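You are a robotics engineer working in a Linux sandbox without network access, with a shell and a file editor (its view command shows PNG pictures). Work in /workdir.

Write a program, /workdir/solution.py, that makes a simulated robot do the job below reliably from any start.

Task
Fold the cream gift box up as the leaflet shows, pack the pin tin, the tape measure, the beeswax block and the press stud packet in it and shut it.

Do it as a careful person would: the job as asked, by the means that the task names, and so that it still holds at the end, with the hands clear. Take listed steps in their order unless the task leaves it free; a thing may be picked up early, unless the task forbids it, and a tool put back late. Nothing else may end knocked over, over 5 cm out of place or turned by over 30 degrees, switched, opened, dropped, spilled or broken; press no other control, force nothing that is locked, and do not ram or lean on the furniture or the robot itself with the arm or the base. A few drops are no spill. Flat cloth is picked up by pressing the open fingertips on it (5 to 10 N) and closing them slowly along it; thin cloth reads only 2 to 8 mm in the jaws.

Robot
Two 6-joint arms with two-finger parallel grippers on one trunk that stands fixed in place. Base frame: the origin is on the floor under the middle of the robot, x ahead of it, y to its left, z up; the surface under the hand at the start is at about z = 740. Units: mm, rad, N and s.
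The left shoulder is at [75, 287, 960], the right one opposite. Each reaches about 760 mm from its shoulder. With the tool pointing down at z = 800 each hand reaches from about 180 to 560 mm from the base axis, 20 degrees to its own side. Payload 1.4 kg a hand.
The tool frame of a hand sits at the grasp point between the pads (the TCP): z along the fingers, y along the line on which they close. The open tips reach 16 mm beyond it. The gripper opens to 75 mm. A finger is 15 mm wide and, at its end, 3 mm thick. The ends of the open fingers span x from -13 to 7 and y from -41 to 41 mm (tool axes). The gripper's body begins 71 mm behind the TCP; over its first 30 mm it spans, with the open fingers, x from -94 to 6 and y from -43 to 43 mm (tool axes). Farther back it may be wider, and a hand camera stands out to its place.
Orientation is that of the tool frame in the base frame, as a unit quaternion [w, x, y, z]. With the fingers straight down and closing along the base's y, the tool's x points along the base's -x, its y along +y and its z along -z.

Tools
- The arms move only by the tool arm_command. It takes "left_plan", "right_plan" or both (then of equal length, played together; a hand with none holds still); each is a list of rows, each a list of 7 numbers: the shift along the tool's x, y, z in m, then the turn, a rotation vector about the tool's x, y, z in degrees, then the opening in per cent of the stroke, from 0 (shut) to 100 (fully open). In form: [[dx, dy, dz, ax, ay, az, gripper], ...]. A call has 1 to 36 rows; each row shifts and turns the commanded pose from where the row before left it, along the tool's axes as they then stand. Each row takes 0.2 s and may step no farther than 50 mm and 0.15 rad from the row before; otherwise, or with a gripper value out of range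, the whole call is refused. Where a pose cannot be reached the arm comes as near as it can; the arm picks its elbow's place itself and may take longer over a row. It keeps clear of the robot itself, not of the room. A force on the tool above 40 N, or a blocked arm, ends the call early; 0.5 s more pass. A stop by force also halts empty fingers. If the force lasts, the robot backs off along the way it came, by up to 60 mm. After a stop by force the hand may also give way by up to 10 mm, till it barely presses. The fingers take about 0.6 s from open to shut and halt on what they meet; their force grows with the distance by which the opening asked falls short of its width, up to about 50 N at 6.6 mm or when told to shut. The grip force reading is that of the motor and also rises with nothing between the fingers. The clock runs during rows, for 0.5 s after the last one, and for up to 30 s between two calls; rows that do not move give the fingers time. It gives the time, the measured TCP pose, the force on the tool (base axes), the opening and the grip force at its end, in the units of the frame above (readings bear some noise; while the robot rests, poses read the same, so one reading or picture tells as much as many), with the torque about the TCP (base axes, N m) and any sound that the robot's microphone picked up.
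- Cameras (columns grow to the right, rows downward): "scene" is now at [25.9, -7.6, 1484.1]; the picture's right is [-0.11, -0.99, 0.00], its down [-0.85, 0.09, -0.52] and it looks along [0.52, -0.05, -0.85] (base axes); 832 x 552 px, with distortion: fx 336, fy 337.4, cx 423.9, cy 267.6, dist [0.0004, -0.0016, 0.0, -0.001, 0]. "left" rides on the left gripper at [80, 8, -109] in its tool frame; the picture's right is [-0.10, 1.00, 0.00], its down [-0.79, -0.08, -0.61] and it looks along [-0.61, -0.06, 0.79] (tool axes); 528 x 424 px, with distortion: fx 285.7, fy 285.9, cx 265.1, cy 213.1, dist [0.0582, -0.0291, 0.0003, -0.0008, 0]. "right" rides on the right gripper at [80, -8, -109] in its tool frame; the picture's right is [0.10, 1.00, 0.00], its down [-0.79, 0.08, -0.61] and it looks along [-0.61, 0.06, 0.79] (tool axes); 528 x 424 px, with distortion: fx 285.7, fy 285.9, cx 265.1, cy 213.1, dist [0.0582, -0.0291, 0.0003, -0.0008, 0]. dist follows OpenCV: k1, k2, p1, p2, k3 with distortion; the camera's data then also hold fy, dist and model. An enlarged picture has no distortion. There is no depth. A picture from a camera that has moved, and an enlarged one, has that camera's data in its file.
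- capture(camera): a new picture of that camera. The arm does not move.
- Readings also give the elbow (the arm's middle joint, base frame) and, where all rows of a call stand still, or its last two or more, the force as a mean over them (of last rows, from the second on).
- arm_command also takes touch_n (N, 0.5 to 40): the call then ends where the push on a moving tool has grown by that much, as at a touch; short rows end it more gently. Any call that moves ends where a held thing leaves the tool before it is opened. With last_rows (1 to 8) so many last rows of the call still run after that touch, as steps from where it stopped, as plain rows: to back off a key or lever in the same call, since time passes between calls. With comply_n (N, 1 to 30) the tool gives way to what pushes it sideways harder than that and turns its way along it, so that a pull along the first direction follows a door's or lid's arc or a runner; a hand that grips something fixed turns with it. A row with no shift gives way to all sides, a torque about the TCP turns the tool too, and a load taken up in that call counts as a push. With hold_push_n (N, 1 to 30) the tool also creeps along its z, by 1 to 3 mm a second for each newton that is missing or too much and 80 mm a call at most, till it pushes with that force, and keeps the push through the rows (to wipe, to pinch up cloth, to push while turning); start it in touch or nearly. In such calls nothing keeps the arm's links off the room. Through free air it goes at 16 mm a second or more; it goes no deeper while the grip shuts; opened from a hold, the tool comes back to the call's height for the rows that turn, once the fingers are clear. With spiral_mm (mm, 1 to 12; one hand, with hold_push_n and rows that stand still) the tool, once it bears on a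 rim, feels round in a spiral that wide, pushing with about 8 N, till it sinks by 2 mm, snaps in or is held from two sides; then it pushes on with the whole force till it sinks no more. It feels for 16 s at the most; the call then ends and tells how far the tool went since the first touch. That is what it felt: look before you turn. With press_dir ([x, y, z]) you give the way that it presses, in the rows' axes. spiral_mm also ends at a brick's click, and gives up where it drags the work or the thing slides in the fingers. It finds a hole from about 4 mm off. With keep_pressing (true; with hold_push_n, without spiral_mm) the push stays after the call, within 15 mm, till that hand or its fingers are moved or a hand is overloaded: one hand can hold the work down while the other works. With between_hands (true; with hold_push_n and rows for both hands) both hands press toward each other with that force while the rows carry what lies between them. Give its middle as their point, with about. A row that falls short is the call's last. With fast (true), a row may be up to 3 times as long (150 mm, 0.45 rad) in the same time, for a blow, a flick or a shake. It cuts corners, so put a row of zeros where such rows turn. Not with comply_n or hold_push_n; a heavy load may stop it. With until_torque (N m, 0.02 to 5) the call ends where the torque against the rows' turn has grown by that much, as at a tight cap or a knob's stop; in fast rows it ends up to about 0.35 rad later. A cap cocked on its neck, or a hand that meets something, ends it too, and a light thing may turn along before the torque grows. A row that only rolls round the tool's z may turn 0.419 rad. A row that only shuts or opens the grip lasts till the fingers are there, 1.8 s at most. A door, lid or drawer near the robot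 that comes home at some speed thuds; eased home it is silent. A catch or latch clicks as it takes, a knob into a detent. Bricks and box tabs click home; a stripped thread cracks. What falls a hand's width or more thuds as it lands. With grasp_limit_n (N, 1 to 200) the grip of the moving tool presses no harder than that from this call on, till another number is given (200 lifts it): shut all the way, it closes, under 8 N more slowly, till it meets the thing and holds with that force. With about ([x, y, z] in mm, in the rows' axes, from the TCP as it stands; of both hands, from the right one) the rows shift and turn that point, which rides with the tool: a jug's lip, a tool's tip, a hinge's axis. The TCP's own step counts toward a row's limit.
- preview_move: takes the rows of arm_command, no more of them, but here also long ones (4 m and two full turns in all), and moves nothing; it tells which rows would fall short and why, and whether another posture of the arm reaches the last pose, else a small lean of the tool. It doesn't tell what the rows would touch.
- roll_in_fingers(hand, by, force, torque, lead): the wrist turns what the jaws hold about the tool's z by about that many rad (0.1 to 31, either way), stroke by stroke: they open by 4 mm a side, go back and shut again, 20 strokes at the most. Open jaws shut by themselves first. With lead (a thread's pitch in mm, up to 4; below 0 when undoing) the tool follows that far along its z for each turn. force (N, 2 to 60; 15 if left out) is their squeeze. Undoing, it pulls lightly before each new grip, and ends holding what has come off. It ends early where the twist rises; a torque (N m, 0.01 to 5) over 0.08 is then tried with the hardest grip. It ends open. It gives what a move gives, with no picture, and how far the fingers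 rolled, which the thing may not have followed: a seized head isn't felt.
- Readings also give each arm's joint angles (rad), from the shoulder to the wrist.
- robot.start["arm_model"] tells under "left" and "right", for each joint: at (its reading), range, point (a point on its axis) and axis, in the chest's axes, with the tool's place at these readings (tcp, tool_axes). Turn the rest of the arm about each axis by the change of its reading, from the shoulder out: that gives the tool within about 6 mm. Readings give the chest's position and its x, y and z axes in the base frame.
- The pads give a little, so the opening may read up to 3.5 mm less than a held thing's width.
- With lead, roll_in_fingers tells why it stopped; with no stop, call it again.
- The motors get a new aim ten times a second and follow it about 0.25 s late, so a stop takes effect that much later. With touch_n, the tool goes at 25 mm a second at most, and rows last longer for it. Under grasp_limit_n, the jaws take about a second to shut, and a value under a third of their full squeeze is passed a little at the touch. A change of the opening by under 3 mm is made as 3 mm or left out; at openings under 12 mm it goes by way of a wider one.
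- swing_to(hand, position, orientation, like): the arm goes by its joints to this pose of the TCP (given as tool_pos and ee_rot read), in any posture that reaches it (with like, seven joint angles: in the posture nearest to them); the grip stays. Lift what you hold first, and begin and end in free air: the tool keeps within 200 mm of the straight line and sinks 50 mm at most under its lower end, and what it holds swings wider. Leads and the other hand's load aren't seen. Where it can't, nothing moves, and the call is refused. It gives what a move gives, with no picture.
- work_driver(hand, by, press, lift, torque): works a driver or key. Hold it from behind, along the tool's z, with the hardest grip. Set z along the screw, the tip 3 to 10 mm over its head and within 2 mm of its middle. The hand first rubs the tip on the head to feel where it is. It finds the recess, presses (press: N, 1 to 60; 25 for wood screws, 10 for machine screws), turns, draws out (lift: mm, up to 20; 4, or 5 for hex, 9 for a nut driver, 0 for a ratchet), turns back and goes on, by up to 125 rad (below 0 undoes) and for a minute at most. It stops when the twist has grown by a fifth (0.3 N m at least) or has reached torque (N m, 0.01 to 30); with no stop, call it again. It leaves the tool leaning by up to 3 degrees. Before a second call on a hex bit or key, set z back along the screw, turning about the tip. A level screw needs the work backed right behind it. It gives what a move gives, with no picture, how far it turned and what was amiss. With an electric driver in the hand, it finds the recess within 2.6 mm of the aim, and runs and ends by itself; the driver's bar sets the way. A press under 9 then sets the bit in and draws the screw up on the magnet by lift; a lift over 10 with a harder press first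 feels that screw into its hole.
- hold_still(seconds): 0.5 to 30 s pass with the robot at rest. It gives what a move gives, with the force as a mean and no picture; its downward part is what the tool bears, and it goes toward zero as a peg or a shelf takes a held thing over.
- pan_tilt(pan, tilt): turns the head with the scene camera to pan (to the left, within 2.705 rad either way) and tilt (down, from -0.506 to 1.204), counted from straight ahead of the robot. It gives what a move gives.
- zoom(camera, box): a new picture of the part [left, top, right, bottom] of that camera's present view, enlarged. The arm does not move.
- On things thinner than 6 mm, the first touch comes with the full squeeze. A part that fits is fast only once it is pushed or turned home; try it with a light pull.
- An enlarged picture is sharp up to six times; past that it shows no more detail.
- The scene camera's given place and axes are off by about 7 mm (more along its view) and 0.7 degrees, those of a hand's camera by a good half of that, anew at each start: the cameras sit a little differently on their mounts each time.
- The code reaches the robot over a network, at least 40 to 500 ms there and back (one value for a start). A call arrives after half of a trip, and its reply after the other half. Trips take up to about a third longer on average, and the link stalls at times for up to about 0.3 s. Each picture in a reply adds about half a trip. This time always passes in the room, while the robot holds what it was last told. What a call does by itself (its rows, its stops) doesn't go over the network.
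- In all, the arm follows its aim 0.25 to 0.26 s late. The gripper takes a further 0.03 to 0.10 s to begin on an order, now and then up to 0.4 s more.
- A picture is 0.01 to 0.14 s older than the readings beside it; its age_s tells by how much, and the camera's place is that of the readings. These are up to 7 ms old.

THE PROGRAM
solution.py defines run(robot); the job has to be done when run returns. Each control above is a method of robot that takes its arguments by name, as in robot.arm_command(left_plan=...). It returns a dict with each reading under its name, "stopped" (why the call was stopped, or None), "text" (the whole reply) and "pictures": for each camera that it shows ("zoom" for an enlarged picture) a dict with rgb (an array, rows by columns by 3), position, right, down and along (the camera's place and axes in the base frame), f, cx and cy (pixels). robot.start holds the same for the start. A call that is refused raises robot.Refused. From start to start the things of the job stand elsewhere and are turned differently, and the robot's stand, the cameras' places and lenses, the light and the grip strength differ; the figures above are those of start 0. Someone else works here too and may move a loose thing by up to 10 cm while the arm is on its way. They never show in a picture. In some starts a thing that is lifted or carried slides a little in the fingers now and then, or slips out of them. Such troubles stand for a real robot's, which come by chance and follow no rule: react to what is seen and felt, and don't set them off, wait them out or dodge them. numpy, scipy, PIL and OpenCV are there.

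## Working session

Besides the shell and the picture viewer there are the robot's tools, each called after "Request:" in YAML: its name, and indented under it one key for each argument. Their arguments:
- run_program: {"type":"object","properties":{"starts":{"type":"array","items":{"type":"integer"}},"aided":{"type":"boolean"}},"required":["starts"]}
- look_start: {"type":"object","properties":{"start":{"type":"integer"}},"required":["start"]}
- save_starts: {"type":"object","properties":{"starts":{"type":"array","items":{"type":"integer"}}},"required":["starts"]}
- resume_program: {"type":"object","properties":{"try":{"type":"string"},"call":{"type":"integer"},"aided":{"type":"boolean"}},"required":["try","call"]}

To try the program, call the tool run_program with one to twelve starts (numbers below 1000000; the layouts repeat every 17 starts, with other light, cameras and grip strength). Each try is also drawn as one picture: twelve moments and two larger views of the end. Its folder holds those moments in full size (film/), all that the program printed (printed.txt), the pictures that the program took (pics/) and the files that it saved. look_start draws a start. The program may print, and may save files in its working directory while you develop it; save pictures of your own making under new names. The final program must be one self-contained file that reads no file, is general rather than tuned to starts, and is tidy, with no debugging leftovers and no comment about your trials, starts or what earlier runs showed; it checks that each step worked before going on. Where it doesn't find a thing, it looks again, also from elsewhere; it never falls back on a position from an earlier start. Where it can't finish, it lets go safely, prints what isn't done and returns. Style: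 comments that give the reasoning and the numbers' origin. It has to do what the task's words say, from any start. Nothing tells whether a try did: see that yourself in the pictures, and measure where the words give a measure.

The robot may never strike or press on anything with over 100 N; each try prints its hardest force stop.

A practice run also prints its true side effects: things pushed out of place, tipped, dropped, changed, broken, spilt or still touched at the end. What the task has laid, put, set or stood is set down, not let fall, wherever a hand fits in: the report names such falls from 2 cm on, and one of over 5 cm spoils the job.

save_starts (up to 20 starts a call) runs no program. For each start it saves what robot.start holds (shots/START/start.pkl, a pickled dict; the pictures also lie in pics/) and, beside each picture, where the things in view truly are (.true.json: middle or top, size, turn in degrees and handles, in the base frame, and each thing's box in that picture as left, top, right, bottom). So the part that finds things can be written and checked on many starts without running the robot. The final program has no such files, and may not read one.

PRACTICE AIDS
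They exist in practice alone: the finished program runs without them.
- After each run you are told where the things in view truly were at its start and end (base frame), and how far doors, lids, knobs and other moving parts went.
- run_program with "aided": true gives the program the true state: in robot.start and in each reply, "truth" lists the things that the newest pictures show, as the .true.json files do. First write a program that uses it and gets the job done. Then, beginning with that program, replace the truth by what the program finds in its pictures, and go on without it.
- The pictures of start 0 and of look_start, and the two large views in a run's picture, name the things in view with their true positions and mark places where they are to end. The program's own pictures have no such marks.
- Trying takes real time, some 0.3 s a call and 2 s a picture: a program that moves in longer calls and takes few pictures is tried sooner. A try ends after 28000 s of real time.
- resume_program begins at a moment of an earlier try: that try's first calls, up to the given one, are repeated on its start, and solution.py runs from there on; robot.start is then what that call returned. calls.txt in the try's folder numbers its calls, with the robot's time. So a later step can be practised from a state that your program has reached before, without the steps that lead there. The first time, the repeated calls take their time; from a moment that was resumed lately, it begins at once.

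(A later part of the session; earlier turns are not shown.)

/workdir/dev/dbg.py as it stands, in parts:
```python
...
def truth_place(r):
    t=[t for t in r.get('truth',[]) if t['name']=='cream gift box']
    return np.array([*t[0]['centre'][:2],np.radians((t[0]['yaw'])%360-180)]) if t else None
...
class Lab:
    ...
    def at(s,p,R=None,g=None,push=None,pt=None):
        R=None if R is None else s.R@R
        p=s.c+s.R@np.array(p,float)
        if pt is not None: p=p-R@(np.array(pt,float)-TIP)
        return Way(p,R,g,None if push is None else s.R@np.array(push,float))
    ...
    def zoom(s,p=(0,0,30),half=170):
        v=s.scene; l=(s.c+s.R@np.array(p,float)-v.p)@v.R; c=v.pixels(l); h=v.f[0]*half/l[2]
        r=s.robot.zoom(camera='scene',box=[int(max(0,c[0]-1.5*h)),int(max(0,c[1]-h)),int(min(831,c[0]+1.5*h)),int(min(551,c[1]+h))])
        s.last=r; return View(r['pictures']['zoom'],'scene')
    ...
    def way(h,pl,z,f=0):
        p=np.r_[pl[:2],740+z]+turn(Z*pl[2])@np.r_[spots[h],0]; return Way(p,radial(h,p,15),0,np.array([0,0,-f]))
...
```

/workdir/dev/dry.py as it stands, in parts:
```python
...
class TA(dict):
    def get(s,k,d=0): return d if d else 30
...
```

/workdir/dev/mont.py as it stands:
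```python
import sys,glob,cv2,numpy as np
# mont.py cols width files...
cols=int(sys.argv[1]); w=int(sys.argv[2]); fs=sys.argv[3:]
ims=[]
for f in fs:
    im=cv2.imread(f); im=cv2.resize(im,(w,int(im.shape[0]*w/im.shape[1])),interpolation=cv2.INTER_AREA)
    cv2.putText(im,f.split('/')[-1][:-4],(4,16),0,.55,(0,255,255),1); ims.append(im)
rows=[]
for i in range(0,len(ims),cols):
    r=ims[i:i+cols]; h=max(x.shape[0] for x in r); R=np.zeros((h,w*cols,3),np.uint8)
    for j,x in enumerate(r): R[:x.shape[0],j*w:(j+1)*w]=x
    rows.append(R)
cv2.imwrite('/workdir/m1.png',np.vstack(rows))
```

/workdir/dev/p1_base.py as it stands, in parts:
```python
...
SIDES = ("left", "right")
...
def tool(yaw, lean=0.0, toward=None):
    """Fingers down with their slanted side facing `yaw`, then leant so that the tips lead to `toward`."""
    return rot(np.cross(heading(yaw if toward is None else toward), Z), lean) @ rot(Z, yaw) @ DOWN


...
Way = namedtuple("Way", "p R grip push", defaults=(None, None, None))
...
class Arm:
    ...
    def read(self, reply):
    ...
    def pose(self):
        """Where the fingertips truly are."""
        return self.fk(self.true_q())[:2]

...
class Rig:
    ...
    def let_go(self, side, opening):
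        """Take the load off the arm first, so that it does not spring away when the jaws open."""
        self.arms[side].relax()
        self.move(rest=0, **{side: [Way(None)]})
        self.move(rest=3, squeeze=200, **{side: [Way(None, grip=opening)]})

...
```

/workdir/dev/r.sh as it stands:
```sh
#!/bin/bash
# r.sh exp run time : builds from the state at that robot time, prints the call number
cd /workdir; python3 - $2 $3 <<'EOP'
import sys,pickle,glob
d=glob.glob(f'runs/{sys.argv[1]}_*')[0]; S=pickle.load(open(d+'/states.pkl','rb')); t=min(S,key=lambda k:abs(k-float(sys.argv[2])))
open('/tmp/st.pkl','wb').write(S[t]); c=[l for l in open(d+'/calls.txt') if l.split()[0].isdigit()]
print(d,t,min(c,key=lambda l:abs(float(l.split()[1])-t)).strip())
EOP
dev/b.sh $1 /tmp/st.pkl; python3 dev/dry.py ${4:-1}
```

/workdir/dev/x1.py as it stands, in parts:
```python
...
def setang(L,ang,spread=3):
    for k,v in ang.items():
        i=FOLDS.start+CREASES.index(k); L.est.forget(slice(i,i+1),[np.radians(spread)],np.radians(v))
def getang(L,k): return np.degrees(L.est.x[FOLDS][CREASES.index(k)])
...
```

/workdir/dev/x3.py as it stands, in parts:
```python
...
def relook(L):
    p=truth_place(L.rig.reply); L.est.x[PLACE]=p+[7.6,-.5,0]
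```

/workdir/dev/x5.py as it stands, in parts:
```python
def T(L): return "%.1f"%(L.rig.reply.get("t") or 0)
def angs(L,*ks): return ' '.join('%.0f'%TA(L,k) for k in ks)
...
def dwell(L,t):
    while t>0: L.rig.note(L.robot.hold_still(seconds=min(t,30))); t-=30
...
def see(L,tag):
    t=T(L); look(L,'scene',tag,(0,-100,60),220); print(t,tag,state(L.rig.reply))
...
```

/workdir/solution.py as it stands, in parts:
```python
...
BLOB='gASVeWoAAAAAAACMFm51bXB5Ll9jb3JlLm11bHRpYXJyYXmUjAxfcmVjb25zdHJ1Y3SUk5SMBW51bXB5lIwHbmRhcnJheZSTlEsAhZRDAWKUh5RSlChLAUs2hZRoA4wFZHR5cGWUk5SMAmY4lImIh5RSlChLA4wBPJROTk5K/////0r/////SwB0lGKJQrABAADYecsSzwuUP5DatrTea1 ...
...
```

```bash
cd /workdir/dev; cat x1.py x2.py x3.py x4.py e16.py e17.py e19.py e22.py; cat b.sh dry.py
```

```text
SPRING=26.7
LOOKS=[]
def look(L,cam,tag,p=(0,0,30),half=170):
    r=L.robot.capture(camera=cam) if cam!='scene' else None
    if r is None: v=L.zoom(p,half); r=L.last
    else: v=View(r['pictures'][cam],cam)
    L.rig.reply=r
    LOOKS.append(dict(tag=tag,view=v.__dict__,x=L.est.x.copy(),P=L.est.P.copy(),arms={h:(a.q.copy(),a.drag.copy(),a.width) for h,a in L.A.items()},place=truth_place(r),ang=truth_angles(r),model={h:{k:getattr(a,k) for k in ('q0','points','axes','R0','tip0')} for h,a in L.A.items()})); pickle.dump(LOOKS,open('looks.pkl','wb')); return v
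def frame(L,panel,ang={}):
    a=L.est.x[FOLDS].copy()
    for k,v in ang.items(): a[CREASES.index(k)]=np.radians(v)
    return panel_frames(L.est.x[PLACE],a)[panel]
def setang(L,ang,spread=3):
    for k,v in ang.items():
        i=FOLDS.start+CREASES.index(k); L.est.forget(slice(i,i+1),[np.radians(spread)],np.radians(v))
def getang(L,k): return np.degrees(L.est.x[FOLDS][CREASES.index(k)])
def on(L,panel,ang,pt,phi,flip,g,off=0):
    R,t=frame(L,panel,ang); z=heading(phi); y=flip*Z
    return Way(R@np.r_[pt,off]+t,R@np.c_[np.cross(y,z),y,z],g,np.zeros(3))
def axis(L,crease):
    w=PANELS[crease][2]; return frame(L,crease)[0]@np.array([w[1],-w[0],0.])
def bend(L,h,panel,crease,rest,tag=''):
    """gripped: turn crease till it would rest at `rest`, come back to there"""
    arm=L.A[h]; a0=getang(L,crease); p0,R0=arm.pose(); Rf,tf=frame(L,panel); ax=axis(L,crease); sg=np.sign(rest-a0)
    def way(a):
        R,t=frame(L,panel,{crease:a}); S=R@Rf.T; return Way(S@(p0-tf)+t,S@R0)
    now=lambda:a0+np.degrees(rotvec(arm.pose()[1]@R0.T)@ax)
    top=rest+sg*SPRING
    while not can(arm,way(top+sg*2)): top-=sg*2
    cmd=top
    L.go('',**{h:[way(a) for a in np.linspace(a0,top,2+int(abs(top-a0)/8))[1:]]},speed=8,spin=.1)
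    o=f'{crease} {a0:.0f}->{top:.0f}: {now():.1f}/{truth_angles(L.rig.reply).get(crease,-9)}'
    for _ in range(2):
        if sg*(top-now())<1.5: break
        cmd+=np.clip(top-now(),-3,3); L.go('',**{h:[way(cmd)]},speed=8,spin=.1); o+=f' {now():.1f}/{truth_angles(L.rig.reply).get(crease,-9)}'
    rest=now()-sg*SPRING
    L.go('',**{h:[way(a) for a in np.linspace(cmd,rest,4)[1:]]},speed=8,spin=.1); setang(L,{crease:rest})
    print(o,f'back {now():.1f}/{truth_angles(L.rig.reply).get(crease,-9)} e',L.R.T@(arm.pose()[0]-arm.way.p),'w',arm.width)
def scoop(L,h,U,E,g=60,check=None,out=0):
    s=1 if h=='right' else -1; pt=(6*(out>0),-s*g/2,16); z0=0; arm=L.A[h]
    where=lambda:point(L,h,pt)
    a=lambda d,z,l=7:L.at([U,E+s*d,z+z0],tool(0,l,90*s)@rot(Y,-out),g,[0,0,0],pt=pt)
    go=lambda *w,**k:L.go('',k.pop('settle',False),**{h:list(w)},**k)
    def note():
        p=where(); o.append('(%.1f %.1f|%.1f)'%(s*(p[1]-E),p[2]-z0,truth_angles(L.rig.reply).get(check,-9)))
    go(a(-14,80))
    c=L.R.T@compliance(arm)@L.R@Y*s; k=.5*c[2]/c[1]*s; O=4+2.7*abs(c[1])
    for n in range(5):
        o=[]
        for stroke in range(2):
            go(a(-9,10),a(-8,5),speed=8,settle=True)
            go(a(-6,-7),speed=2); note(); z0=min(z0+1,where()[2])
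            go(a(0,-3),a(10,-2),a(O,(O-10)*k-1),speed=3); note()
            go(a(O,2.5+O*k),speed=1.2,rest=0); note()
            if stroke==0: go(a(0,3),a(-8,5),speed=3,rest=0); note(); o.append('\n')
        for over,z,l in ((O,4,15),(O,7,30),(O,9,45),(O+7,10,50),(32,12,50)):
            go(a(over,z+min(O,15)*k,l),speed=1.5,spin=.08,rest=0); note()
        print('z0 %.1f'%z0,*o)
        if truth_angles(L.rig.reply).get(check,0)>8: return
        go(a(-20,30),speed=10)
    raise Trouble('scoop')
def can(arm,way):
    q=arm.ik(way.p,way.R,arm.aim+arm.offset)
    return q is not None and q[2]>.6 and np.all(np.abs(q-arm.offset-arm.limits.mean(1))<np.ptp(arm.limits,axis=1)/2-.08)
def side_wall(L,h,wall,ear,strokes):
    s=1 if h=='right' else -1; pt=(-129*s,-105*s)
    scoop(L,h,-130 if s>0 else 122,-136.3*s,check=ear,out=0 if s>0 else 10)
    look(L,h,'scooped')
    w=lambda ang,ga,g,off=0:on(L,ear,ang,pt,90*s-ga,s,g,off)
    L.go('ear',**{h:[w({ear:a},0,g,g/2-1) for a,g in zip(np.linspace(40,46+SPRING,9),np.linspace(55,16,9))]},speed=5)
    L.go('',**{h:[w({ear:45},0,16)]},speed=5); setang(L,{ear:45})
    for n in range(7):
        th=getang(L,wall)
        if th>87: break
        ga=next(g for g in np.arange(min(1.13*th+6,88),th-25,-3) if can(L.A[h],w({},g,16))); print('   ga',ga)
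        L.go('',True,**{h:[w({},ga,16)]},speed=8)
        L.go('',**{h:[Way(None,grip=0)]},rest=3)
        bend(L,h,ear,wall,min(90,ga+(48 if s>0 else 52)-SPRING))
        L.go('',**{h:[Way(None,grip=16)]},rest=2)
        look(L,h,wall); t=truth_angles(L.rig.reply); print('   rest',t.get(wall),t.get(ear)); setang(L,{wall:t.get(wall,getang(L,wall))})
    p,R=L.A[h].pose(); L.go('out',**{h:[Way(p-45*R[:,2]),Way(p-45*R[:,2]+50*Z)]},speed=15)
def unhold(L,h):
    p,R=L.A[h].pose(); L.go('',**{h:[Way(p+2*Z,push=np.zeros(3)),Way(p+110*Z)]},speed=20)
def TA(L,k): return truth_angles(L.rig.reply).get(k,-9)
def bear(L,h,ways,frames,most=12,gain=.8,watch=(),speed=8):
    """follow ways in contact; the push (kept in the given frames) grows with the lag"""
    arm=L.A[h]; f=np.zeros(3); done=[]; o=''
    for w,R in zip(ways,frames):
        done.append(w._replace(push=R@f)); L.go('',**{h:[done[-1]]},speed=speed)
        lag=w.p-arm.pose()[0]; f=f+gain*R.T@np.linalg.solve(compliance(arm),lag); f*=min(1,most/max(np.linalg.norm(f),1e-6))
        o+='|'+' '.join('%.0f'%TA(L,k) for k in watch)+' e%.0f,%.0f,%.0f f%.1f,%.1f,%.1f'%(*(R.T@lag),*f)
    print(o); return done
def lift_wall(L,h,wall,ear):
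    s=1 if h=='right' else -1; pt=(-129*s,-105*s)
    scoop(L,h,-130 if s>0 else 122,-136.3*s,check=ear,out=0 if s>0 else 10)
    w=lambda ang,ga,g,off=0:on(L,ear,ang,pt,90*s-ga,s,g,off)
    ga=next(g for g in np.arange(6,-25,-3) if can(L.A[h],w({ear:38},g,16))); print('   ga',ga)
    L.go('ear',**{h:[w({ear:38},ga,g,g/2-1) for g in (55,40,28,16)]},speed=5); setang(L,{ear:38})
    L.go('',**{h:[w({},ga,16)]},speed=5); L.go('',**{h:[Way(None,grip=0)]},rest=3)
    arm=L.A[h]; p0,R0=arm.pose(); Rf,tf=frame(L,ear)
    def way(a):
        R,t=frame(L,ear,{wall:a}); S=R@Rf.T; return Way(S@(p0-tf)+t,S@R0)
    top=56
    while not can(arm,way(top+2)): top-=2
    L.go('top',**{h:[way(a) for a in np.linspace(0,top,8)[1:]]},speed=8,spin=.1)
    rest=.55*(top-10)
    L.go('',**{h:[way(a) for a in np.linspace(top,rest,4)[1:]]},speed=8,spin=.1); L.go('',**{h:[Way(None,grip=24)]},rest=2)
    p,R=arm.pose(); L.go('out',**{h:[Way(p-45*R[:,2]),Way(p-45*R[:,2]+50*Z)]},speed=15); setang(L,{wall:rest,ear:17})
def push_wall(L,h,wall,peak,v=0,wait=0):
    sg=-1 if wall=='near' else 1; g=44; R=tool(-90*sg,30,70) if sg<0 else tool(-90,38,-90); pt=(7,g/2,16); arm=L.A[h]
    P=lambda d,z,f=(0,0):L.at([sg*(96+d),v,z],R,g,[sg*f[0],0,f[1]],pt=pt)
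    cs=lambda a:np.array([np.cos(np.radians(a)),np.sin(np.radians(a))])
    a=getang(L,wall); d0,z0=55*cs(a)+[14,-16]; z0=max(5,z0)
    L.go('',**{h:[P(d0,85)]}); L.go('',True,**{h:[P(d0,z0)]},speed=15)
    f=.5; bias=np.zeros(2); done=[]; ear=wall+(' back ear' if sg<0 else ' front ear'); goal=a
    for n in range(24):
        last=goal; goal=min(a+13,peak)
        want=np.array([55*cs(goal)[0]+1,max(5,min(43,55*cs(a)[1]-10))]) if goal<90 else 42*cs(goal)+[1,1.6]
        m=cs(max(goal,80)+90); f+=.03*(goal-last)
        done.append((goal,P(*(want+bias),f*m))); L.go('',**{h:[done[-1][1]]},speed=8)
        p=point(L,h,pt); now=np.array([sg*p[0]-96,p[2]]); lag=want-now
        a=max(a,np.degrees(np.arccos(min(1,(now[0]-1)/55)) if now[0]>1 else np.arctan2(now[1]-1.6,now[0]-1)))
        m3=L.R@[sg*m[0],0,m[1]]; f=np.clip(f+.6*(lag@m)/(m3@compliance(arm)@m3),0,9)
        bias=np.clip(bias+.5*(lag-m*(lag@m)),-8,8)
        print('%.0f/%.0f f%.1f'%(a,TA(L,wall),f),end='|')
        if a>peak-2: break
    if wait: L.rig.note(L.robot.hold_still(seconds=wait))
    L.say('\npeak',h)
    back=[w._replace(p=w.p+3*Z) for a,w in done if a>.5*peak][::-1]
    L.go('',**{h:back+[P(55*cs(.5*peak)[0]+20,48),P(30,85)]},speed=10); setang(L,{wall:.55*(peak-7.5)}); L.say('rest',h)
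def sounds(L): return [k for k in L.rig.reply.get('text','').split('\n') if 'sound' in k.lower() or 'click' in k.lower()]
def fold_ear(L,h,ear,peak,lean=30,wait=0):
    wall=ear.split()[0]; su=1 if wall=='far' else -1; sv=1 if 'front' in ear else -1; arm=L.A[h]; o=ear+': '
    cs=lambda a:np.array([np.sin(np.radians(a)),np.cos(np.radians(a))])
    def P(d,z,g,finger,R,f=(0,0)): return L.at([su*(96+z*np.cos(np.radians(getang(L,wall)))-d[0]),sv*(77.3+d[1]),z],R,g,[-su*f[0],sv*f[1],0],pt=(-6,finger*su*sv*g/2,16))
    def go(*w,**k):
        nonlocal o
        L.go('',k.pop('settle',False),**{h:list(w)},**k); o+='%.0f/%.0f e%.0f,%.0f,%.0f | '%(TA(L,ear),TA(L,wall),*(L.R.T@(arm.pose()[0]-arm.way.p)))
    force=lambda a,r:1.1/r*(.45*a+8)*cs(a+90)
    if getang(L,ear)<40:
        R=rot(Y,7.5*su-1.5)@tool(-90*sv,38); first=lambda a:P(42*cs(a),15,70,1,R,force(a,44))
        du0=min(-14,59*cs(getang(L,ear))[0]-12)
        L.go('',**{h:[P((du0,30),75,70,1,R)]}); go(P((du0,30),15,70,1,R),speed=15,settle=True)
        for A in ((-15,0,15,30),(45,60),(75,90)): go(*[first(a) for a in A],speed=6)
        L.go('',**{h:[first(a)._replace(push=np.zeros(3)) for a in (70,50,35)]+[P((24,40),75,70,1,R)]},speed=12); o+='rest %.0f\n  '%TA(L,ear)
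    R=tool(-90*sv,lean); r=38; setang(L,{wall:90})
    L.go('',**{h:[P((28,50),75,62,-1,R)]}); go(P((28,50),30,62,-1,R),speed=15,settle=True)
    arc=lambda a:P(r*cs(a),30,62 if a<105 else r*cs(a)[0]-1,-1,R,force(a,r)*[a<90,1])
    for A in ((60,75,90,104),(110,),(122,135)): go(*[arc(a) for a in A],speed=6,rest=2)
    g=3.2+r*np.tan(np.radians(180-peak))
    go(*[P((gg,-r),30,gg,-1,R,(0,-.6)) for gg in np.linspace(arm.way.grip,g,4)[1:]],speed=5,rest=3)
    d=77.3-sv*point(L,h,(-6,0,16))[1]; o+='w%.1f d%.1f -> %.0f'%(arm.width,d,180-np.degrees(np.arctan2(arm.width-3.2,d)))
    if wait: L.rig.note(L.robot.hold_still(seconds=wait))
    go(*[arc(a)._replace(push=np.zeros(3)) for a in (135,122,110)],speed=8)
    L.go('',**{h:[arc(a)._replace(push=np.zeros(3)) for a in (95,70)]+[P((36,16),85,62,-1,R)]},speed=10); setang(L,{ear:.55*(peak-7.5)})
    print(o,'rest %.1f/%.1f'%(TA(L,ear),TA(L,wall)))
def front_wall(L):
    h='left'; arm=L.A[h]; W=('front','rim','inner','near front ear','far front ear','near','far')
    def go(tag,*w,**k):
        L.go('',k.pop('settle',False),left=list(w),**k); print(tag,' '.join('%.0f'%TA(L,k) for k in W),'e',L.R.T@(arm.pose()[0]-arm.way.p),'w%.1f'%arm.width,*sounds(L))
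    scoop(L,h,0,192.5,check='front')
    def P(v,z,lean,g,finger,f=(0,0)): return L.at([0,v,z],tool(0,lean,-90),g,[0,f[0],f[1]],pt=(0,finger*g/2,16))
    def face(a,top,s):
        R,t=frame(L,'inner',{'front':a,'rim':top/2,'inner':top/2}); p=L.R.T@(R@[0,139.4+s,-.8]+t-L.c); n=L.R.T@R[:,2]; return p[1],p[2],n[1:]
    for A in ((15,25,35,45),(55,65),(72,80)):
        ws=[]
        for a in A:
            v,z,n=face(a,.2*a,25); ws.append(P(v,z,50,60,1,n*(.45*a+4)*.05))
        go('up',*ws,speed=8)
    go('back',*[P(*face(a,15,25)[:2],50,60,1) for a in (75,55,35)],P(200,50,50,60,1),speed=15)
    go('ready',P(195,74,40,52,-1),settle=True,speed=15)
    ws=[]
    for a,top in ((45,8),(57,12),(69,16),(80,20),(88,24)):
        v,z,n=face(a,top,38); ws.append(P(v+3,z,40,52,-1,n*(.45*a+4)*.042))
    go('lean',*ws,speed=6,rest=2)
    N=2.; a=24; C=np.array([77.2,55.8]); goal=a
    for _ in range(26):
        last=goal; goal=min(a+14,166); N+=.02*(goal-last); v,z,n=face(90,goal,np.interp(goal,[120,160],[38,30])); lean=np.interp(goal,[20,90,135],[40,20,0])
        g=np.clip((81-v)/np.cos(np.radians(lean)),6,60) if goal>=85 else 60
        f=N*n; f[0]=min(f[0],-2)
        go('roll %.0f N%.1f'%(goal,N),P(v+3*(goal<80),z,lean,g,-1,f),speed=6,rest=1)
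        p=point(L,h,(0,-arm.width/2,16))[1:]; a=max(a,np.degrees(np.arctan2(C[0]-p[0],p[1]-C[1]))%360+4)
        m=L.R@np.r_[0,n]; N=np.clip(N+.6*((np.array([v,z])-p)@n)/(m@compliance(arm)@m),0,14)
        if a>160 or TA(L,'front')>108: break
    if TA(L,'front')<108:
        go('pinch',P(74,25,0,6,-1,(-1,-1)),speed=5,rest=3)
        go('pinch',P(76,25,0,0,-1,(-1,-1)),speed=5,rest=3)
        go('open',P(62,25,0,30,-1),speed=8,rest=3)
    go('out',P(82,130,0,30,-1),speed=15)
def relook(L):
    p=truth_place(L.rig.reply); L.est.x[PLACE]=p+[7.6,-.5,0]
def front_wall(L):
    h='left'; arm=L.A[h]; W=('front','rim','inner','near front ear','far front ear','near','far')
    def go(tag,*w,**k):
        L.go('',k.pop('settle',False),left=list(w),**k); print('%.1f'%L.rig.reply.get('t',0),tag,' '.join('%.0f'%TA(L,k) for k in W),'e',L.R.T@(arm.pose()[0]-arm.way.p),'w%.1f'%arm.width,*sounds(L))
    scoop(L,h,0,192.5,check='front')
    def P(v,z,lean,g,finger,f=(0,0)): return L.at([0,v,z],tool(0,lean,-90),g,[0,f[0],f[1]],pt=(0,finger*g/2,16))
    def face(a,top,s):
        R,t=frame(L,'inner',{'front':a,'rim':top/2,'inner':top/2}); p=L.R.T@(R@[0,139.4+s,-.8]+t-L.c); n=L.R.T@R[:,2]; return p[1],p[2],n[1:]
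    ws=[]
    for a in (15,25,35,45,55,65,72,80):
        v,z,n=face(a,.1*a,25); ws.append(P(v,z,50,60,1,n*(.45*a+4)*.05))
    go('up',*ws,speed=8)
    go('back',*[P(*face(a,5,25)[:2],50,60,1) for a in (75,55,35)],P(200,40,50,60,1),P(200,40,45,8,1),speed=15); L.save('s3.pkl')
    roll(L)
def roll(L):
    h='left'; arm=L.A[h]; W=('front','rim','inner','near front ear','far front ear','near','far')
    def go(tag,*w,**k):
        L.go('',k.pop('settle',False),left=list(w),**k); print('%.1f'%L.rig.reply.get('t',0),tag,' '.join('%.0f'%TA(L,k) for k in W),'e',L.R.T@(arm.pose()[0]-arm.way.p),'w%.1f'%arm.width,*sounds(L))
    def P(v,z,lean,g,finger,f=(0,0)): return L.at([0,v,z],tool(0,lean,-90),g,[0,f[0],f[1]],pt=(0,finger*g/2,16))
    def face(a,top,s):
        R,t=frame(L,'inner',{'front':a,'rim':top/2,'inner':top/2}); p=L.R.T@(R@[0,139.4+s,-.8]+t-L.c); n=L.R.T@R[:,2]; return p[1],p[2],n[1:]
    go('ready',P(185,42,45,8,-1),settle=True,speed=15)
    ws=[]
    for a,top in ((35,0),(45,2),(57,4),(69,6),(80,8),(88,10)):
        v,z,n=face(a,top,30); ws.append(P(v+3,z,45,8,-1,n*(.45*a+4)*.042))
    go('lean',*ws,speed=6,rest=2)
    N=2.; a=10; C=np.array([77.8,57.5]); goal=a
    for _ in range(26):
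        last=goal; goal=min(a+14,135); N+=.02*(goal-last); v,z,n=face(90,goal,34); lean=np.interp(goal,[10,90,135],[45,15,0])
        g=np.clip((81-v)/np.cos(np.radians(lean)),6,60) if goal>=85 else np.interp(goal,[10,50],[8,50])
        f=N*n; f[0]=min(f[0],-1.5)
        go('roll %.0f N%.1f'%(goal,N),P(v+3*(goal<80),z,lean,g,-1,f),speed=6,rest=1)
        p=point(L,h,(0,-arm.width/2,16))[1:]; a=max(a,np.degrees(np.arctan2(C[0]-p[0],p[1]-C[1]))+2)
        m=L.R@np.r_[0,n]; N=np.clip(N+.6*((np.array([v,z])-p)@n)/(m@compliance(arm)@m),0,14)
        if a>122 or TA(L,'front')>108: break
    for g,z in ((22,28),(18,20),(16,13),(13,9),(10,8),(7,8),(4,8),(0,8)):
        go('pinch %d'%g,P(80,z,0,g,1,(-1.5,-N*max(0,g-10)/20)),speed=5,rest=2); print('     gf',L.rig.reply.get('left_grasp_force'))
    look(L,'left','pinch')
    go('open',P(90,10,0,30,1),speed=8,rest=3)
    look(L,'left','open')
    go('out',P(90,130,0,30,1),speed=15)
def wall(L,h,name,v):
    peak=156
    for _ in range(3):
        push_wall(L,h,name,peak,v,20); r=TA(L,name); setang(L,{name:r})
        if r>88.5: break
        peak=min(172,peak+(89-r)/.55)
def work(robot):
    L=Lab(robot,BLOB); at=L.at
    hold(L,'left',(30,45),14,tool(-20,33,-65))
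    lift_wall(L,'right','near','near back ear'); wall(L,'right','near',-25)
    L.go('',right=[PARK['right']]); unhold(L,'left'); L.go('',left=[PARK['left']]); look(L,'scene','near up')
    hold(L,'right',(-30,-45),14,tool(0,28,55))
    lift_wall(L,'left','far','far front ear'); wall(L,'left','far',25)
    L.go('',left=[PARK['left']]); unhold(L,'right'); L.go('',right=[PARK['right']]); look(L,'scene','walls up'); L.save('s1.pkl')
    setang(L,{k:v for k,v in truth_angles(L.rig.reply).items()}); setang(L,{'near front ear':-30,'far front ear':-20})
    hold(L,'left',(0,60),14,tool(-20,33,-65))
    fold_ear(L,'right','near back ear',160,30); fold_ear(L,'right','far back ear',160,30)
    L.go('',right=[PARK['right']]); unhold(L,'left'); L.go('',left=[PARK['left']]); look(L,'scene','back ears')
    hold(L,'right',(-15,-45),14,tool(10,28,70))
    fold_ear(L,'left','near front ear',162,30); fold_ear(L,'left','far front ear',162,33)
    L.go('',left=[at([0,170,120],tool(0,10,-90),75)]); look(L,'left','ears'); look(L,'scene','ears'); L.save('s2.pkl')
    front_wall(L)
    L.go('',left=[PARK['left']]); unhold(L,'right'); L.go('',right=[PARK['right']]); look(L,'scene','front'); L.save()
def work(robot):
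    L=Lab(robot,BLOB); at=L.at
    setang(L,{'near':92,'far':92,'near back ear':-33,'far back ear':-33,'near front ear':-33,'far front ear':-33})
    hold(L,'left',(0,60),14,tool(-20,33,-65)); relook(L)
    fold_ear(L,'right','near back ear',160,30); fold_ear(L,'right','far back ear',160,30)
    L.go('',right=[PARK['right']]); unhold(L,'left'); L.go('',left=[PARK['left']]); relook(L)
    hold(L,'right',(-15,-45),14,tool(10,28,70)); relook(L); look(L,'scene','back ears')
    fold_ear(L,'left','near front ear',158,30); fold_ear(L,'left','far front ear',158,33)
    L.go('',left=[at([0,170,120],tool(0,10,-90),75)]); relook(L); look(L,'left','ears'); look(L,'scene','ears'); L.save('s2.pkl')
    front_wall(L)
    L.go('',left=[PARK['left']]); unhold(L,'right'); L.go('',right=[PARK['right']]); relook(L); look(L,'scene','front'); L.save()
def work(robot):
    L=Lab(robot,BLOB); at=L.at; N=6
    h='left'; arm=L.A[h]; W=('front','rim','inner','near front ear','far front ear','near','far')
    def go(tag,*w,**k):
        L.go('',k.pop('settle',False),left=list(w),**k); print('%.1f'%L.rig.reply.get('t',0),tag,' '.join('%.0f'%TA(L,k) for k in W),'e',L.R.T@(arm.pose()[0]-arm.way.p),'w%.1f'%arm.width,'gf',L.rig.reply.get('left_grasp_force'),L.A['right'].force,*sounds(L))
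    def P(v,z,lean,g,finger,f=(0,0)): return L.at([0,v,z],tool(0,lean,-90),g,[0,f[0],f[1]],pt=(0,finger*g/2,16))
    for g,z,f in ((25,28,7),(25,18,8),(25,10,8),(25,5,8),(25,5,12)):
        go('down %d'%z,P(80,z,0,g,1,(-1.5,-f)),speed=5,rest=2)
        if point(L,h,TIP)[2]<8: break
    for g in (20,16,12,8,4,0):
        go('pinch %d'%g,P(80,5,0,g,1,(-1.5,-2)),speed=5,rest=2)
    look(L,'left','pinch')
    go('open',P(90,10,0,30,1),speed=8,rest=3)
    look(L,'left','open')
    go('out',P(90,130,0,30,1),speed=15)
    L.go('',left=[PARK['left']]); unhold(L,'right'); L.go('',right=[PARK['right']]); relook(L); look(L,'scene','front'); L.save()
def work(robot):
    L=Lab(robot,BLOB); at=L.at; N=6
    h='left'; arm=L.A[h]; W=('front','rim','inner')
    def go(tag,*w,**k):
        L.go('',k.pop('settle',False),left=list(w),**k); print('%.1f'%L.rig.reply.get('t',0),tag,' '.join('%.1f'%TA(L,k) for k in W),'e',L.R.T@(arm.pose()[0]-arm.way.p),'w%.1f'%arm.width,'gf',L.rig.reply.get('left_grasp_force'),arm.force)
    def P(v,z,lean,g,finger,f=(0,0),u=0): return L.at([u,v,z],tool(0,lean,-90),g,[0,f[0],f[1]],pt=(0,finger*g/2,16))
    go('up',P(88,14,0,16,1),speed=8,rest=2)
    go('up',P(85,14,0,14,1),speed=8,rest=2)
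    go('shut',P(77,14,0,0,0),speed=8,rest=8,squeeze=7)
    go('wait',P(77,14,0,0,0),speed=8,rest=8)
    for f in (5,10,15): go('down %d'%f,P(77,12,0,0,0,(0,-f)),speed=4,rest=3)
    go('open',P(88,10,0,24,1),speed=8,rest=3,squeeze=200)
    go('out',P(88,90,0,24,1),speed=15)
#!/bin/bash
# b.sh exp [state.pkl]
cd /workdir; (cat dev/p1_base.py dev/p2_model.py dev/dbg.py dev/x[0-9].py; [ -n "$2" ] && echo "BLOB='$(base64 -w0 $2)'"; cat dev/$1.py) > solution.py; python3 -c "import ast;ast.parse(open('/workdir/solution.py').read())"
# dry run: ideal arms, no pictures; catches unreachable way points
import sys,pickle,json
src=open('/workdir/solution.py').read(); G={'__name__':'x'}; exec(src,G); np=G['np']
s=int(sys.argv[1]); st=pickle.load(open(f'/workdir/shots/{s}/start.pkl','rb')); st['truth']=json.load(open(f'/workdir/shots/{s}/pics/000_scene.true.json'))['things']
class Robot:
    start=st; rows=0; calls=0
    def arm_command(s,**k): s.rows+=len(next(iter(k.values()))); s.calls+=1; return st
    def capture(s,camera): return st
    def zoom(s,**k): return dict(st,pictures={'zoom':st['pictures']['scene']})
    def hold_still(s,**k): return st
def note(s,r):
    for a in s.arms.values(): a.q=a.aim+G['BACKLASH']*a.drag; a.width=a.grip
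    return r
G['Rig'].note=note; E=G['Estimate']; E.see_outline=lambda s,*a,**k:100; E.see_fingertips=lambda s,v:True; E.fitted=(0,[0]); G['print']=lambda *a,**k:None
G['Lab'].save=lambda *a:None
class TA(dict):
    def get(s,k,d=0): return d if d else 30
G['sync']=G['relook']=G['look']=lambda *a,**k:None
G['truth_angles']=lambda r:TA()
r=Robot(); G['run'](r); print('dry ok',r.calls,r.rows)
```

View /workdir/start0/pics/000_scene.png

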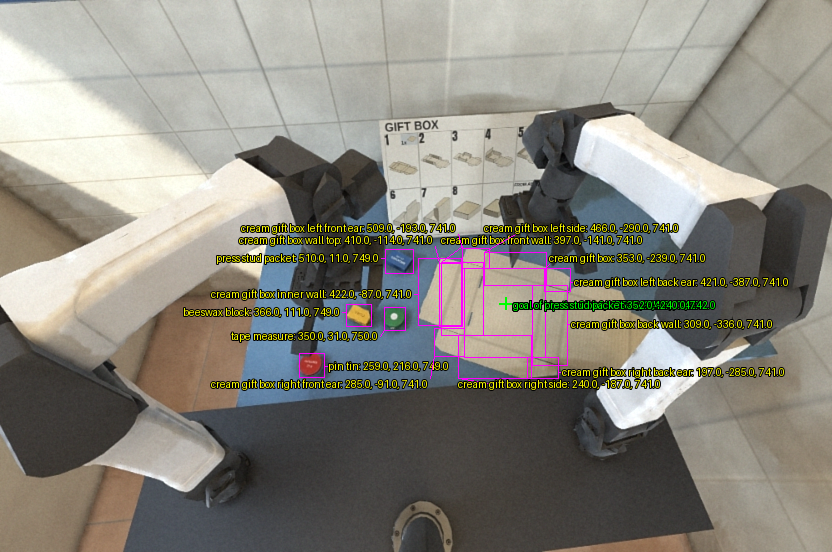

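```bash
cd /workdir
cat > dev/x6.py <<'EOF'
def cs(a): return np.array([np.cos(np.radians(a)),np.sin(np.radians(a))])
def close_lid(L):
    A=L.A; W=('back','lid','flap','near wing','far wing','near back ear','far back ear')
    def go(tag,**k):
        L.go('',k.pop('settle',False),**k); t=T(L)
        if tag: L.zoom((0,-30,60),200); L.rig.reply=L.last; print(t,tag,angs(L,*W),*[h[0]+str(L.R.T@(A[h].pose()[0]-A[h].way.p)) for h in SIDES if h in k],truth_place(L.rig.reply)*[1,1,57.3],'w%.0f'%A['left'].width)
    def lid(al,s,f=0):
        b=min(90,al-np.interp(al,[20,60,104],[4,8,14])); d=cs(180-al); n=cs(90-al); p=np.array([-79.6,.8])+55*cs(180-b)+s*d-2*n
        return L.at([0,*p],tool(0,50,90),0,[0,*(f*n)])
    def Lw(v,z,f=(0,0)): return L.at([0,v,z],tool(0,45,-90),0,[0,*f])
    L.rig.let_go('left',24); go('',left=[L.at([0,77.2,85],tool(0,0,-90))],speed=15)
    go('',left=[Lw(105,80),Lw(92,48)],settle=True,speed=15); go('',left=[Lw(82,48)],speed=3)
    a0=getang(L,'back')+getang(L,'lid'); e=lid(a0,175); e=e._replace(p=e.p-25*Z)
    go('',right=[e._replace(p=e.p+80*Z),e],speed=20,settle=True); w=lid(a0,135); go('',right=[w._replace(p=w.p-20*Z)],speed=8)
    go('up',right=[lid(a,np.interp(a,[30,95],[135,80]),np.interp(a,[30,100],[.5,1.6])) for a in np.linspace(a0,95,10)],speed=12)
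    for al in (110,125,138): go('lid %d'%al,right=[lid(a,80,2) for a in (al-6,al)],speed=8)
    H=np.array([-79.6,56.5])
    def pinch(ph,g,f=1,r=32,up=0):
        b=ph-90-50; p=H+(151.4-r)*cs(ph)+(1.5+up)*cs(ph+90)
        return L.at([0,*p],tool(0,-90-b,-90),g,[0,*(f*cs(ph-90))],pt=(0,-g/2,16))
    go('',left=[Lw(110,60),Lw(120,190),pinch(46,70,0,up=35)],speed=20)
    go('',left=[pinch(46,70,0,up=8)],speed=10,settle=True)
    go('take',left=[pinch(40,70,.5),pinch(33,70)],speed=5,rest=2)
    p,R=A['right'].pose(); go('Roff',right=[Way(p-20*R[:,2],push=np.zeros(3)),Way(p-90*R[:,2])],speed=12)
    for g in (54,46,40,35): go('pinch %d'%g,left=[pinch(31,g)],speed=5,rest=2)
    for ph in (24,18,13): go('in %d'%ph,left=[pinch(ph,35)],speed=4,rest=2)
    go('open',left=[pinch(12,70,1.5)],speed=4,rest=3)
    def press(ph,f): return L.at([0,*(H+119*cs(ph)+1.5*cs(ph+90))],tool(0,20,-90),70,[0,0,-f],pt=(0,-35,16))
    for ph,f in ((7,2),(0,3),(-1,6),(-1,10)): go('down %d %d'%(ph,f),left=[press(ph,f)],speed=5,rest=2)
    go('free',left=[press(0,0),press(0,0)._replace(p=press(0,0).p+90*Z)],speed=8); dwell(L,20); see(L,'end')
EOF
cat > dev/e26.py <<'EOF'
def work(robot):
    L=Lab(robot,BLOB); setang(L,{'back':11.5,'lid':5}); L.zoom(); L.rig.reply=L.last; relook(L)
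    close_lid(L)
EOF
dev/r.sh e26 057 1143.9
```

```text
runs/057_start1 1143.9 464 1143.9 s arm_commandTraceback (most recent call last):
  File "/workdir/dev/dry.py", line 20, in <module>
    r=Robot(); G['run'](r); print('dry ok',r.calls,r.rows)
               ~~~~~~~~^^^
  File "<string>", line 606, in run
  File "<string>", line 983, in work
  File "<string>", line 970, in close_lid
  File "<string>", line 954, in go
  File "<string>", line 571, in go
  File "<string>", line 194, in move
  File "<string>", line 158, in commands
x.Trouble: the left arm would pass a joint's end at [367. -58. 905.]
```

```bash
cd /workdir; sed -i 's/b=ph-90-50; p=H/b=min(ph-90-50,-110); p=H/' dev/x6.py; dev/r.sh e26 057 1143.9
```

```text
runs/057_start1 1143.9 464 1143.9 s arm_command
dry ok 28 199
```

Request:
resume_program:
  try: "057_start1"
  call: 464
  aided: true

```text
start 1: the program ran to its end; ended at 1259 s after 59 calls; force stops 0; side effects: none; picture: runs/060_start1/film.png
truly, at the start (base frame, mm): cream gift box middle [390.0, -72.0, 741.0], turned -171.0 degrees; pin tin middle [363.0, 257.0, 749.0], turned -130.0 degrees; cream gift box inside top [390.0, -73.0, 742.0], turned -171.0 degrees; tape measure middle [277.0, 201.0, 750.0], turned 71.0 degrees; beeswax block middle [636.0, 234.0, 749.0], turned 78.0 degrees; press stud packet middle [453.0, 190.0, 749.0], turned 133.0 degrees; cream gift box right front ear middle [251.0, 14.0, 741.0], turned to -0.0 degrees (shut 90.0, open 0.0); cream gift box right side middle [268.0, -91.0, 741.0], turned to 0.0 degrees (shut 90.0, open 0.0); cream gift box front wall middle [373.0, 34.0, 741.0], turned to -0.0 degrees (shut 90.0, open 0.0); cream gift box inner wall middle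 [364.0, 93.0, 741.0], turned to -0.0 degrees (shut 90.0, open 0.0); cream gift box wall top middle [368.0, 64.0, 741.0], turned to -0.0 degrees (shut 90.0, open 0.0); cream gift box right back ear middle [285.0, -196.0, 741.0], turned to 0.0 degrees (shut 90.0, open 0.0); cream gift box back wall middle [407.0, -177.0, 741.0], turned to -0.0 degrees (shut 90.0, open 0.0); cream gift box left front ear middle [495.0, 53.0, 741.0], turned to -0.0 degrees (shut 90.0, open 0.0); cream gift box left side middle [512.0, -52.0, 741.0], turned to 0.0 degrees (shut 90.0, open 0.0); cream gift box right lid wing middle [311.0, -301.0, 741.0], turned to 0.0 degrees (shut 90.0, open 0.0)
truly, at the end (base frame, mm): cream gift box middle [354.0, -36.0, 741.0], turned 172.0 degrees; pin tin middle [363.0, 257.0, 749.0], turned -130.0 degrees; cream gift box inside top [354.0, -37.0, 742.0], turned 172.0 degrees; tape measure middle [277.0, 201.0, 750.0], turned 71.0 degrees; beeswax block middle [636.0, 234.0, 749.0], turned 78.0 degrees; press stud packet middle [453.0, 190.0, 749.0], turned 133.0 degrees; cream gift box lid flap middle [360.0, 4.0, 882.0], turned to 90.3 degrees (shut 90.0, open 0.0); cream gift box lid middle [350.0, -67.0, 847.0], turned to 54.4 degrees (shut 90.0, open 0.0); cream gift box wall top middle [365.0, 41.0, 796.0], turned to 90.4 degrees (shut 90.0, open 0.0); cream gift box right lid wing middle [260.0, -36.0, 834.0], turned to 87.9 degrees (shut 90.0, open 0.0); cream gift box left lid wing middle [445.0, -62.0, 834.0], turned to 88.2 degrees (shut 90.0, open 0.0); cream gift box inner wall middle [365.0, 38.0, 769.0], turned to 88.8 degrees (shut 90.0, open 0.0); cream gift box front wall middle [365.0, 43.0, 769.0], turned to 89.5 degrees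 (shut 90.0, open 0.0); cream gift box back wall middle [343.0, -118.0, 768.0], turned to 82.7 degrees (shut 90.0, open 0.0); cream gift box right side middle [259.0, -23.0, 769.0], turned to 89.2 degrees (shut 90.0, open 0.0); cream gift box left side middle [449.0, -49.0, 769.0], turned to 90.0 degrees (shut 90.0, open 0.0)
truly, parts that move: cream gift box right front ear turns from 90 (shut) to 0 (open) degrees: -0 at the start, -0 to 89.6 on the way, 89.6 at the end; cream gift box right side turns from 90 (shut) to 0 (open) degrees: 0 at the start, 0 to 89.2 on the way, 89.2 at the end; cream gift box front wall turns from 90 (shut) to 0 (open) degrees: -0 at the start, -0 to 89.6 on the way, 89.5 at the end; cream gift box inner wall turns from 90 (shut) to 0 (open) degrees: -0 at the start, -0 to 91.7 on the way, 88.8 at the end; cream gift box wall top turns from 90 (shut) to 0 (open) degrees: -0 at the start, -0 to 90.4 on the way, 90.4 at the end; cream gift box right back ear turns from 90 (shut) to 0 (open) degrees: 0 at the start, 0 to 90 on the way, 90 at the end; cream gift box back wall turns from 90 (shut) to 0 (open) degrees: -0 at the start, -0 to 90.4 on the way, 82.7 at the end; cream gift box left front ear turns from 90 (shut) to 0 (open) degrees: -0 at the start, -0 to -0 on the way, -0 at the end
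1174.8 up 82 13 84 88 88 -9 89 r[-0.5  1.5 -2.6] [351. -69.  -8.] w0
1177.7 lid 110 90 20 84 88 88 -9 90 r[-1.2  2.1 -3.3] [351. -69.  -8.] w0
1180.3 lid 125 90 35 84 88 88 90 90 r[-1.2  1.3 -4.2] [351. -69.  -8.] w0
1183.0 lid 138 90 48 84 88 88 90 90 r[-1.6  1.4 -4.7] [351. -69.  -8.] w0
1197.0 take 90 56 90 88 88 90 90 l[-2.7  0.8 -2.2] [352. -68.  -8.] w70
1200.3 Roff 90 56 90 88 88 -9 -9 r[-0.6  2.6 -2.1] [352. -68.  -8.] w70
1202.7 pinch 54 90 58 94 88 88 -9 -9 l[-1.4  5.3 -4.1] [353. -61.  -8.] w54
1205.4 pinch 46 90 59 100 88 88 -9 -9 l[-0.5  5.7 -4.5] [354. -63.  -8.] w44
1207.7 pinch 40 90 60 108 88 88 -9 -9 l[-1.4  7.1 -5.5] [354. -63.  -8.] w38
1209.9 pinch 35 89 61 115 88 88 -9 -9 l[-1.4  6.8 -4.5] [354. -63.  -8.] w34
1212.8 in 24 90 66 112 88 88 -9 -9 l[-2.7  2.8 -3.2] [351. -68.  -8.] w34
1215.7 in 18 90 72 110 88 88 -9 -9 l[-2.7  2.5 -3.6] [351. -69.  -8.] w34
1218.3 in 13 90 78 108 88 88 -9 -9 l[-2.7  1.1 -4.6] [351. -72.  -8.] w34
1221.5 open 86 69 90 88 88 -9 -9 l[ -1.6 -16.   17.1] [351. -72.  -8.] w70
1224.1 down 7 2 87 77 95 88 88 -9 -9 l[  3.  -12.1   8.2] [358. -55.  -8.] w70
1226.7 down 0 3 87 84 109 88 88 -9 -9 l[-0.  -8.1  6.9] [356. -37.  -9.] w70
1229.0 down -1 6 87 84 109 88 88 -9 -9 l[-0.  -7.8  8.1] [356. -37.  -9.] w70
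1231.3 down -1 10 87 84 109 88 88 -9 -9 l[-0.3 -7.5  7.4] [356. -37.  -9.] w69
1236.1 free 83 54 90 88 88 -9 -9 l[-4.3 -5.7  2.7] [354. -36.  -8.] w71
1257.7 end [(354.0, -36.0, 741.0, -8.0, 0)]{'flap': 90, 'lid': 54, 'rim': 90, 'near wing': 87, 'far wing': 88, 'inner': 88, 'front': 89, 'back': 82, 'near': 89, 'far': 90}
```

```bash
cd /workdir; ls runs/060_start1/pics | tail -22; python3 dev/mont.py 4 400 $(ls runs/060_start1/pics/*zoom.png | tail -16)
```

```text
581_zoom.json
581_zoom.png
583_zoom.json
583_zoom.png
585_zoom.json
585_zoom.png
587_zoom.json
587_zoom.png
589_zoom.json
589_zoom.png
591_zoom.json
591_zoom.png
593_zoom.json
593_zoom.png
595_zoom.json
595_zoom.png
597_zoom.json
597_zoom.png
599_zoom.json
599_zoom.png
601_zoom.json
601_zoom.png
```

View /workdir/m1.png

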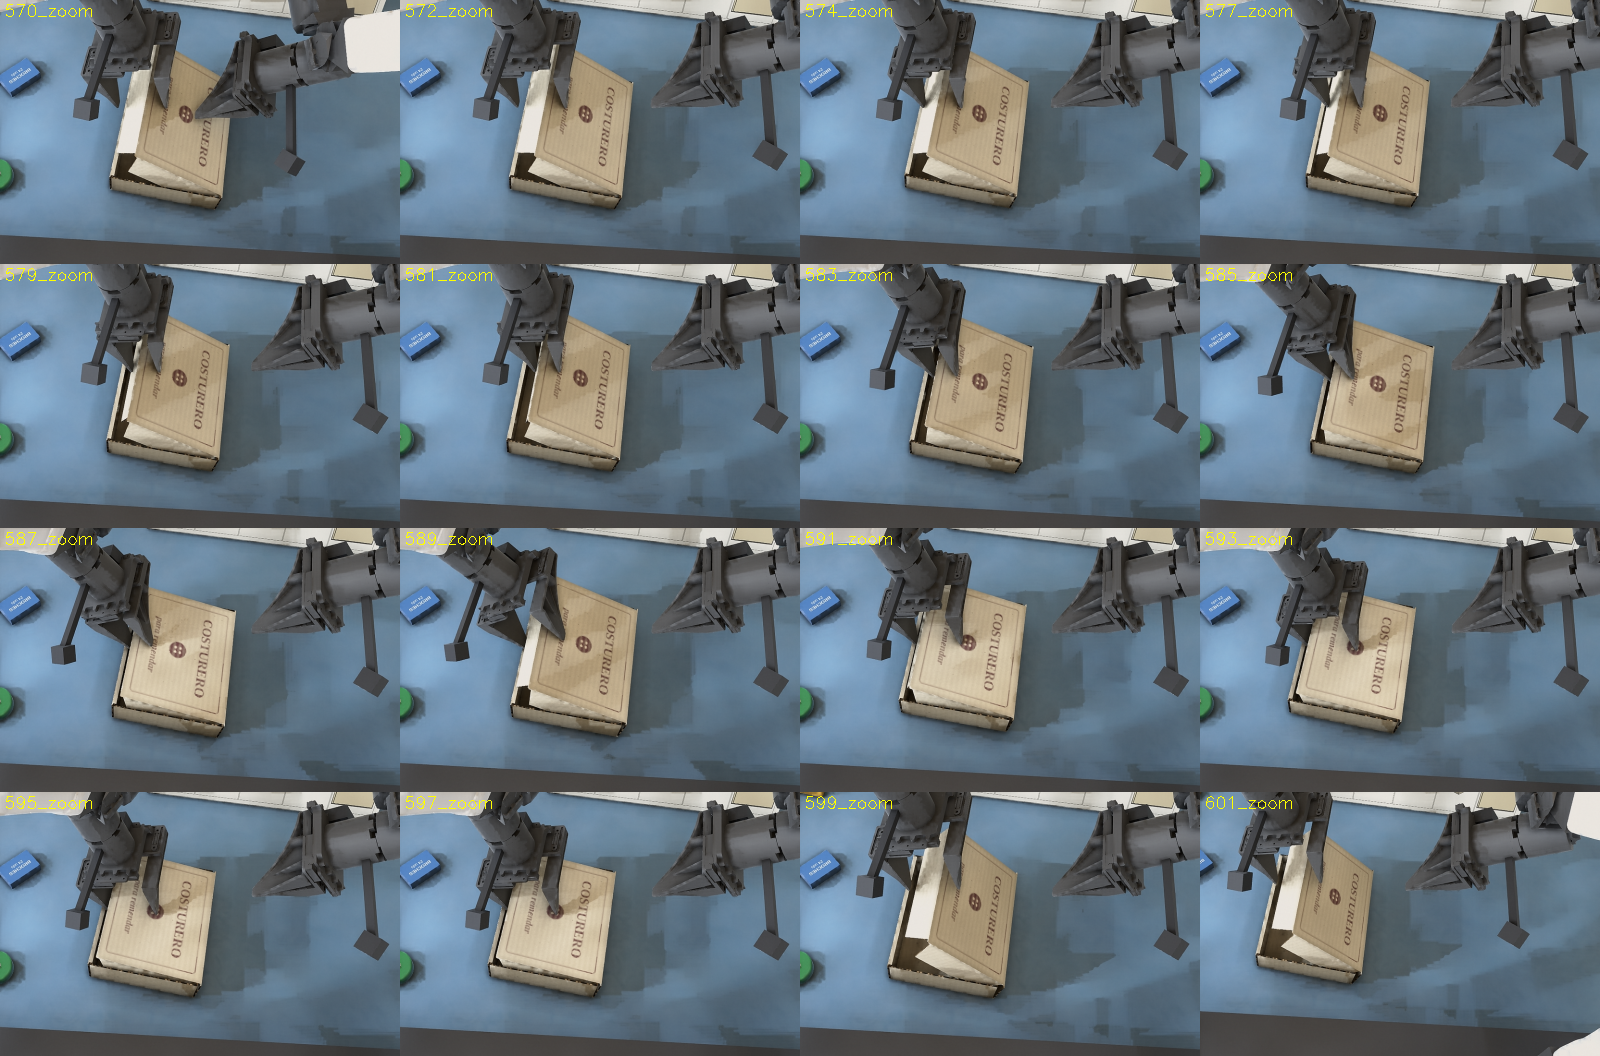

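```bash
cd /workdir; python3 - <<'EOF'
s=open('dev/x6.py').read()
i=s.index("    go('open'")
s=s[:i]+'''    go('',right=[lid(158,80,0)],speed=12); go('hold',right=[lid(167,80,1.8)],speed=5,rest=2)
    w=pinch(13,42,0); go('open',left=[w,w._replace(p=w.p-50*w.R[:,2])],speed=8,rest=2)
    for al in (173,179): go('R %d'%al,right=[lid(al,80,2.5)],speed=4,rest=2)
    def press(z,f): return L.at([0,60,z],tool(0,30,-90),0,[0,0,-f])
    go('',left=[press(90,0)]); go('',left=[press(66,0)],settle=True,speed=10)
    for f in (3,7,12): go('down %d'%f,left=[press(57,f)],speed=5,rest=2)
    p,R=A['right'].pose(); go('Roff',right=[Way(p+10*Z,push=np.zeros(3)),Way(p-90*R[:,2])],speed=12)
    go('free',left=[press(60,0),press(150,0)],speed=8); dwell(L,20); see(L,'end')
'''
s=s.replace("        if tag: L.zoom((0,-30,60),200); L.rig.reply=L.last; print(","        if tag: print(L.rig.reply.get('heard') or '',end=''); L.zoom((0,-30,60),200); L.rig.reply=L.last; print(")
open('dev/x6.py','w').write(s)
EOF
dev/r.sh e26 057 1143.9
```

```text
runs/057_start1 1143.9 464 1143.9 s arm_command
dry ok 34 238
```

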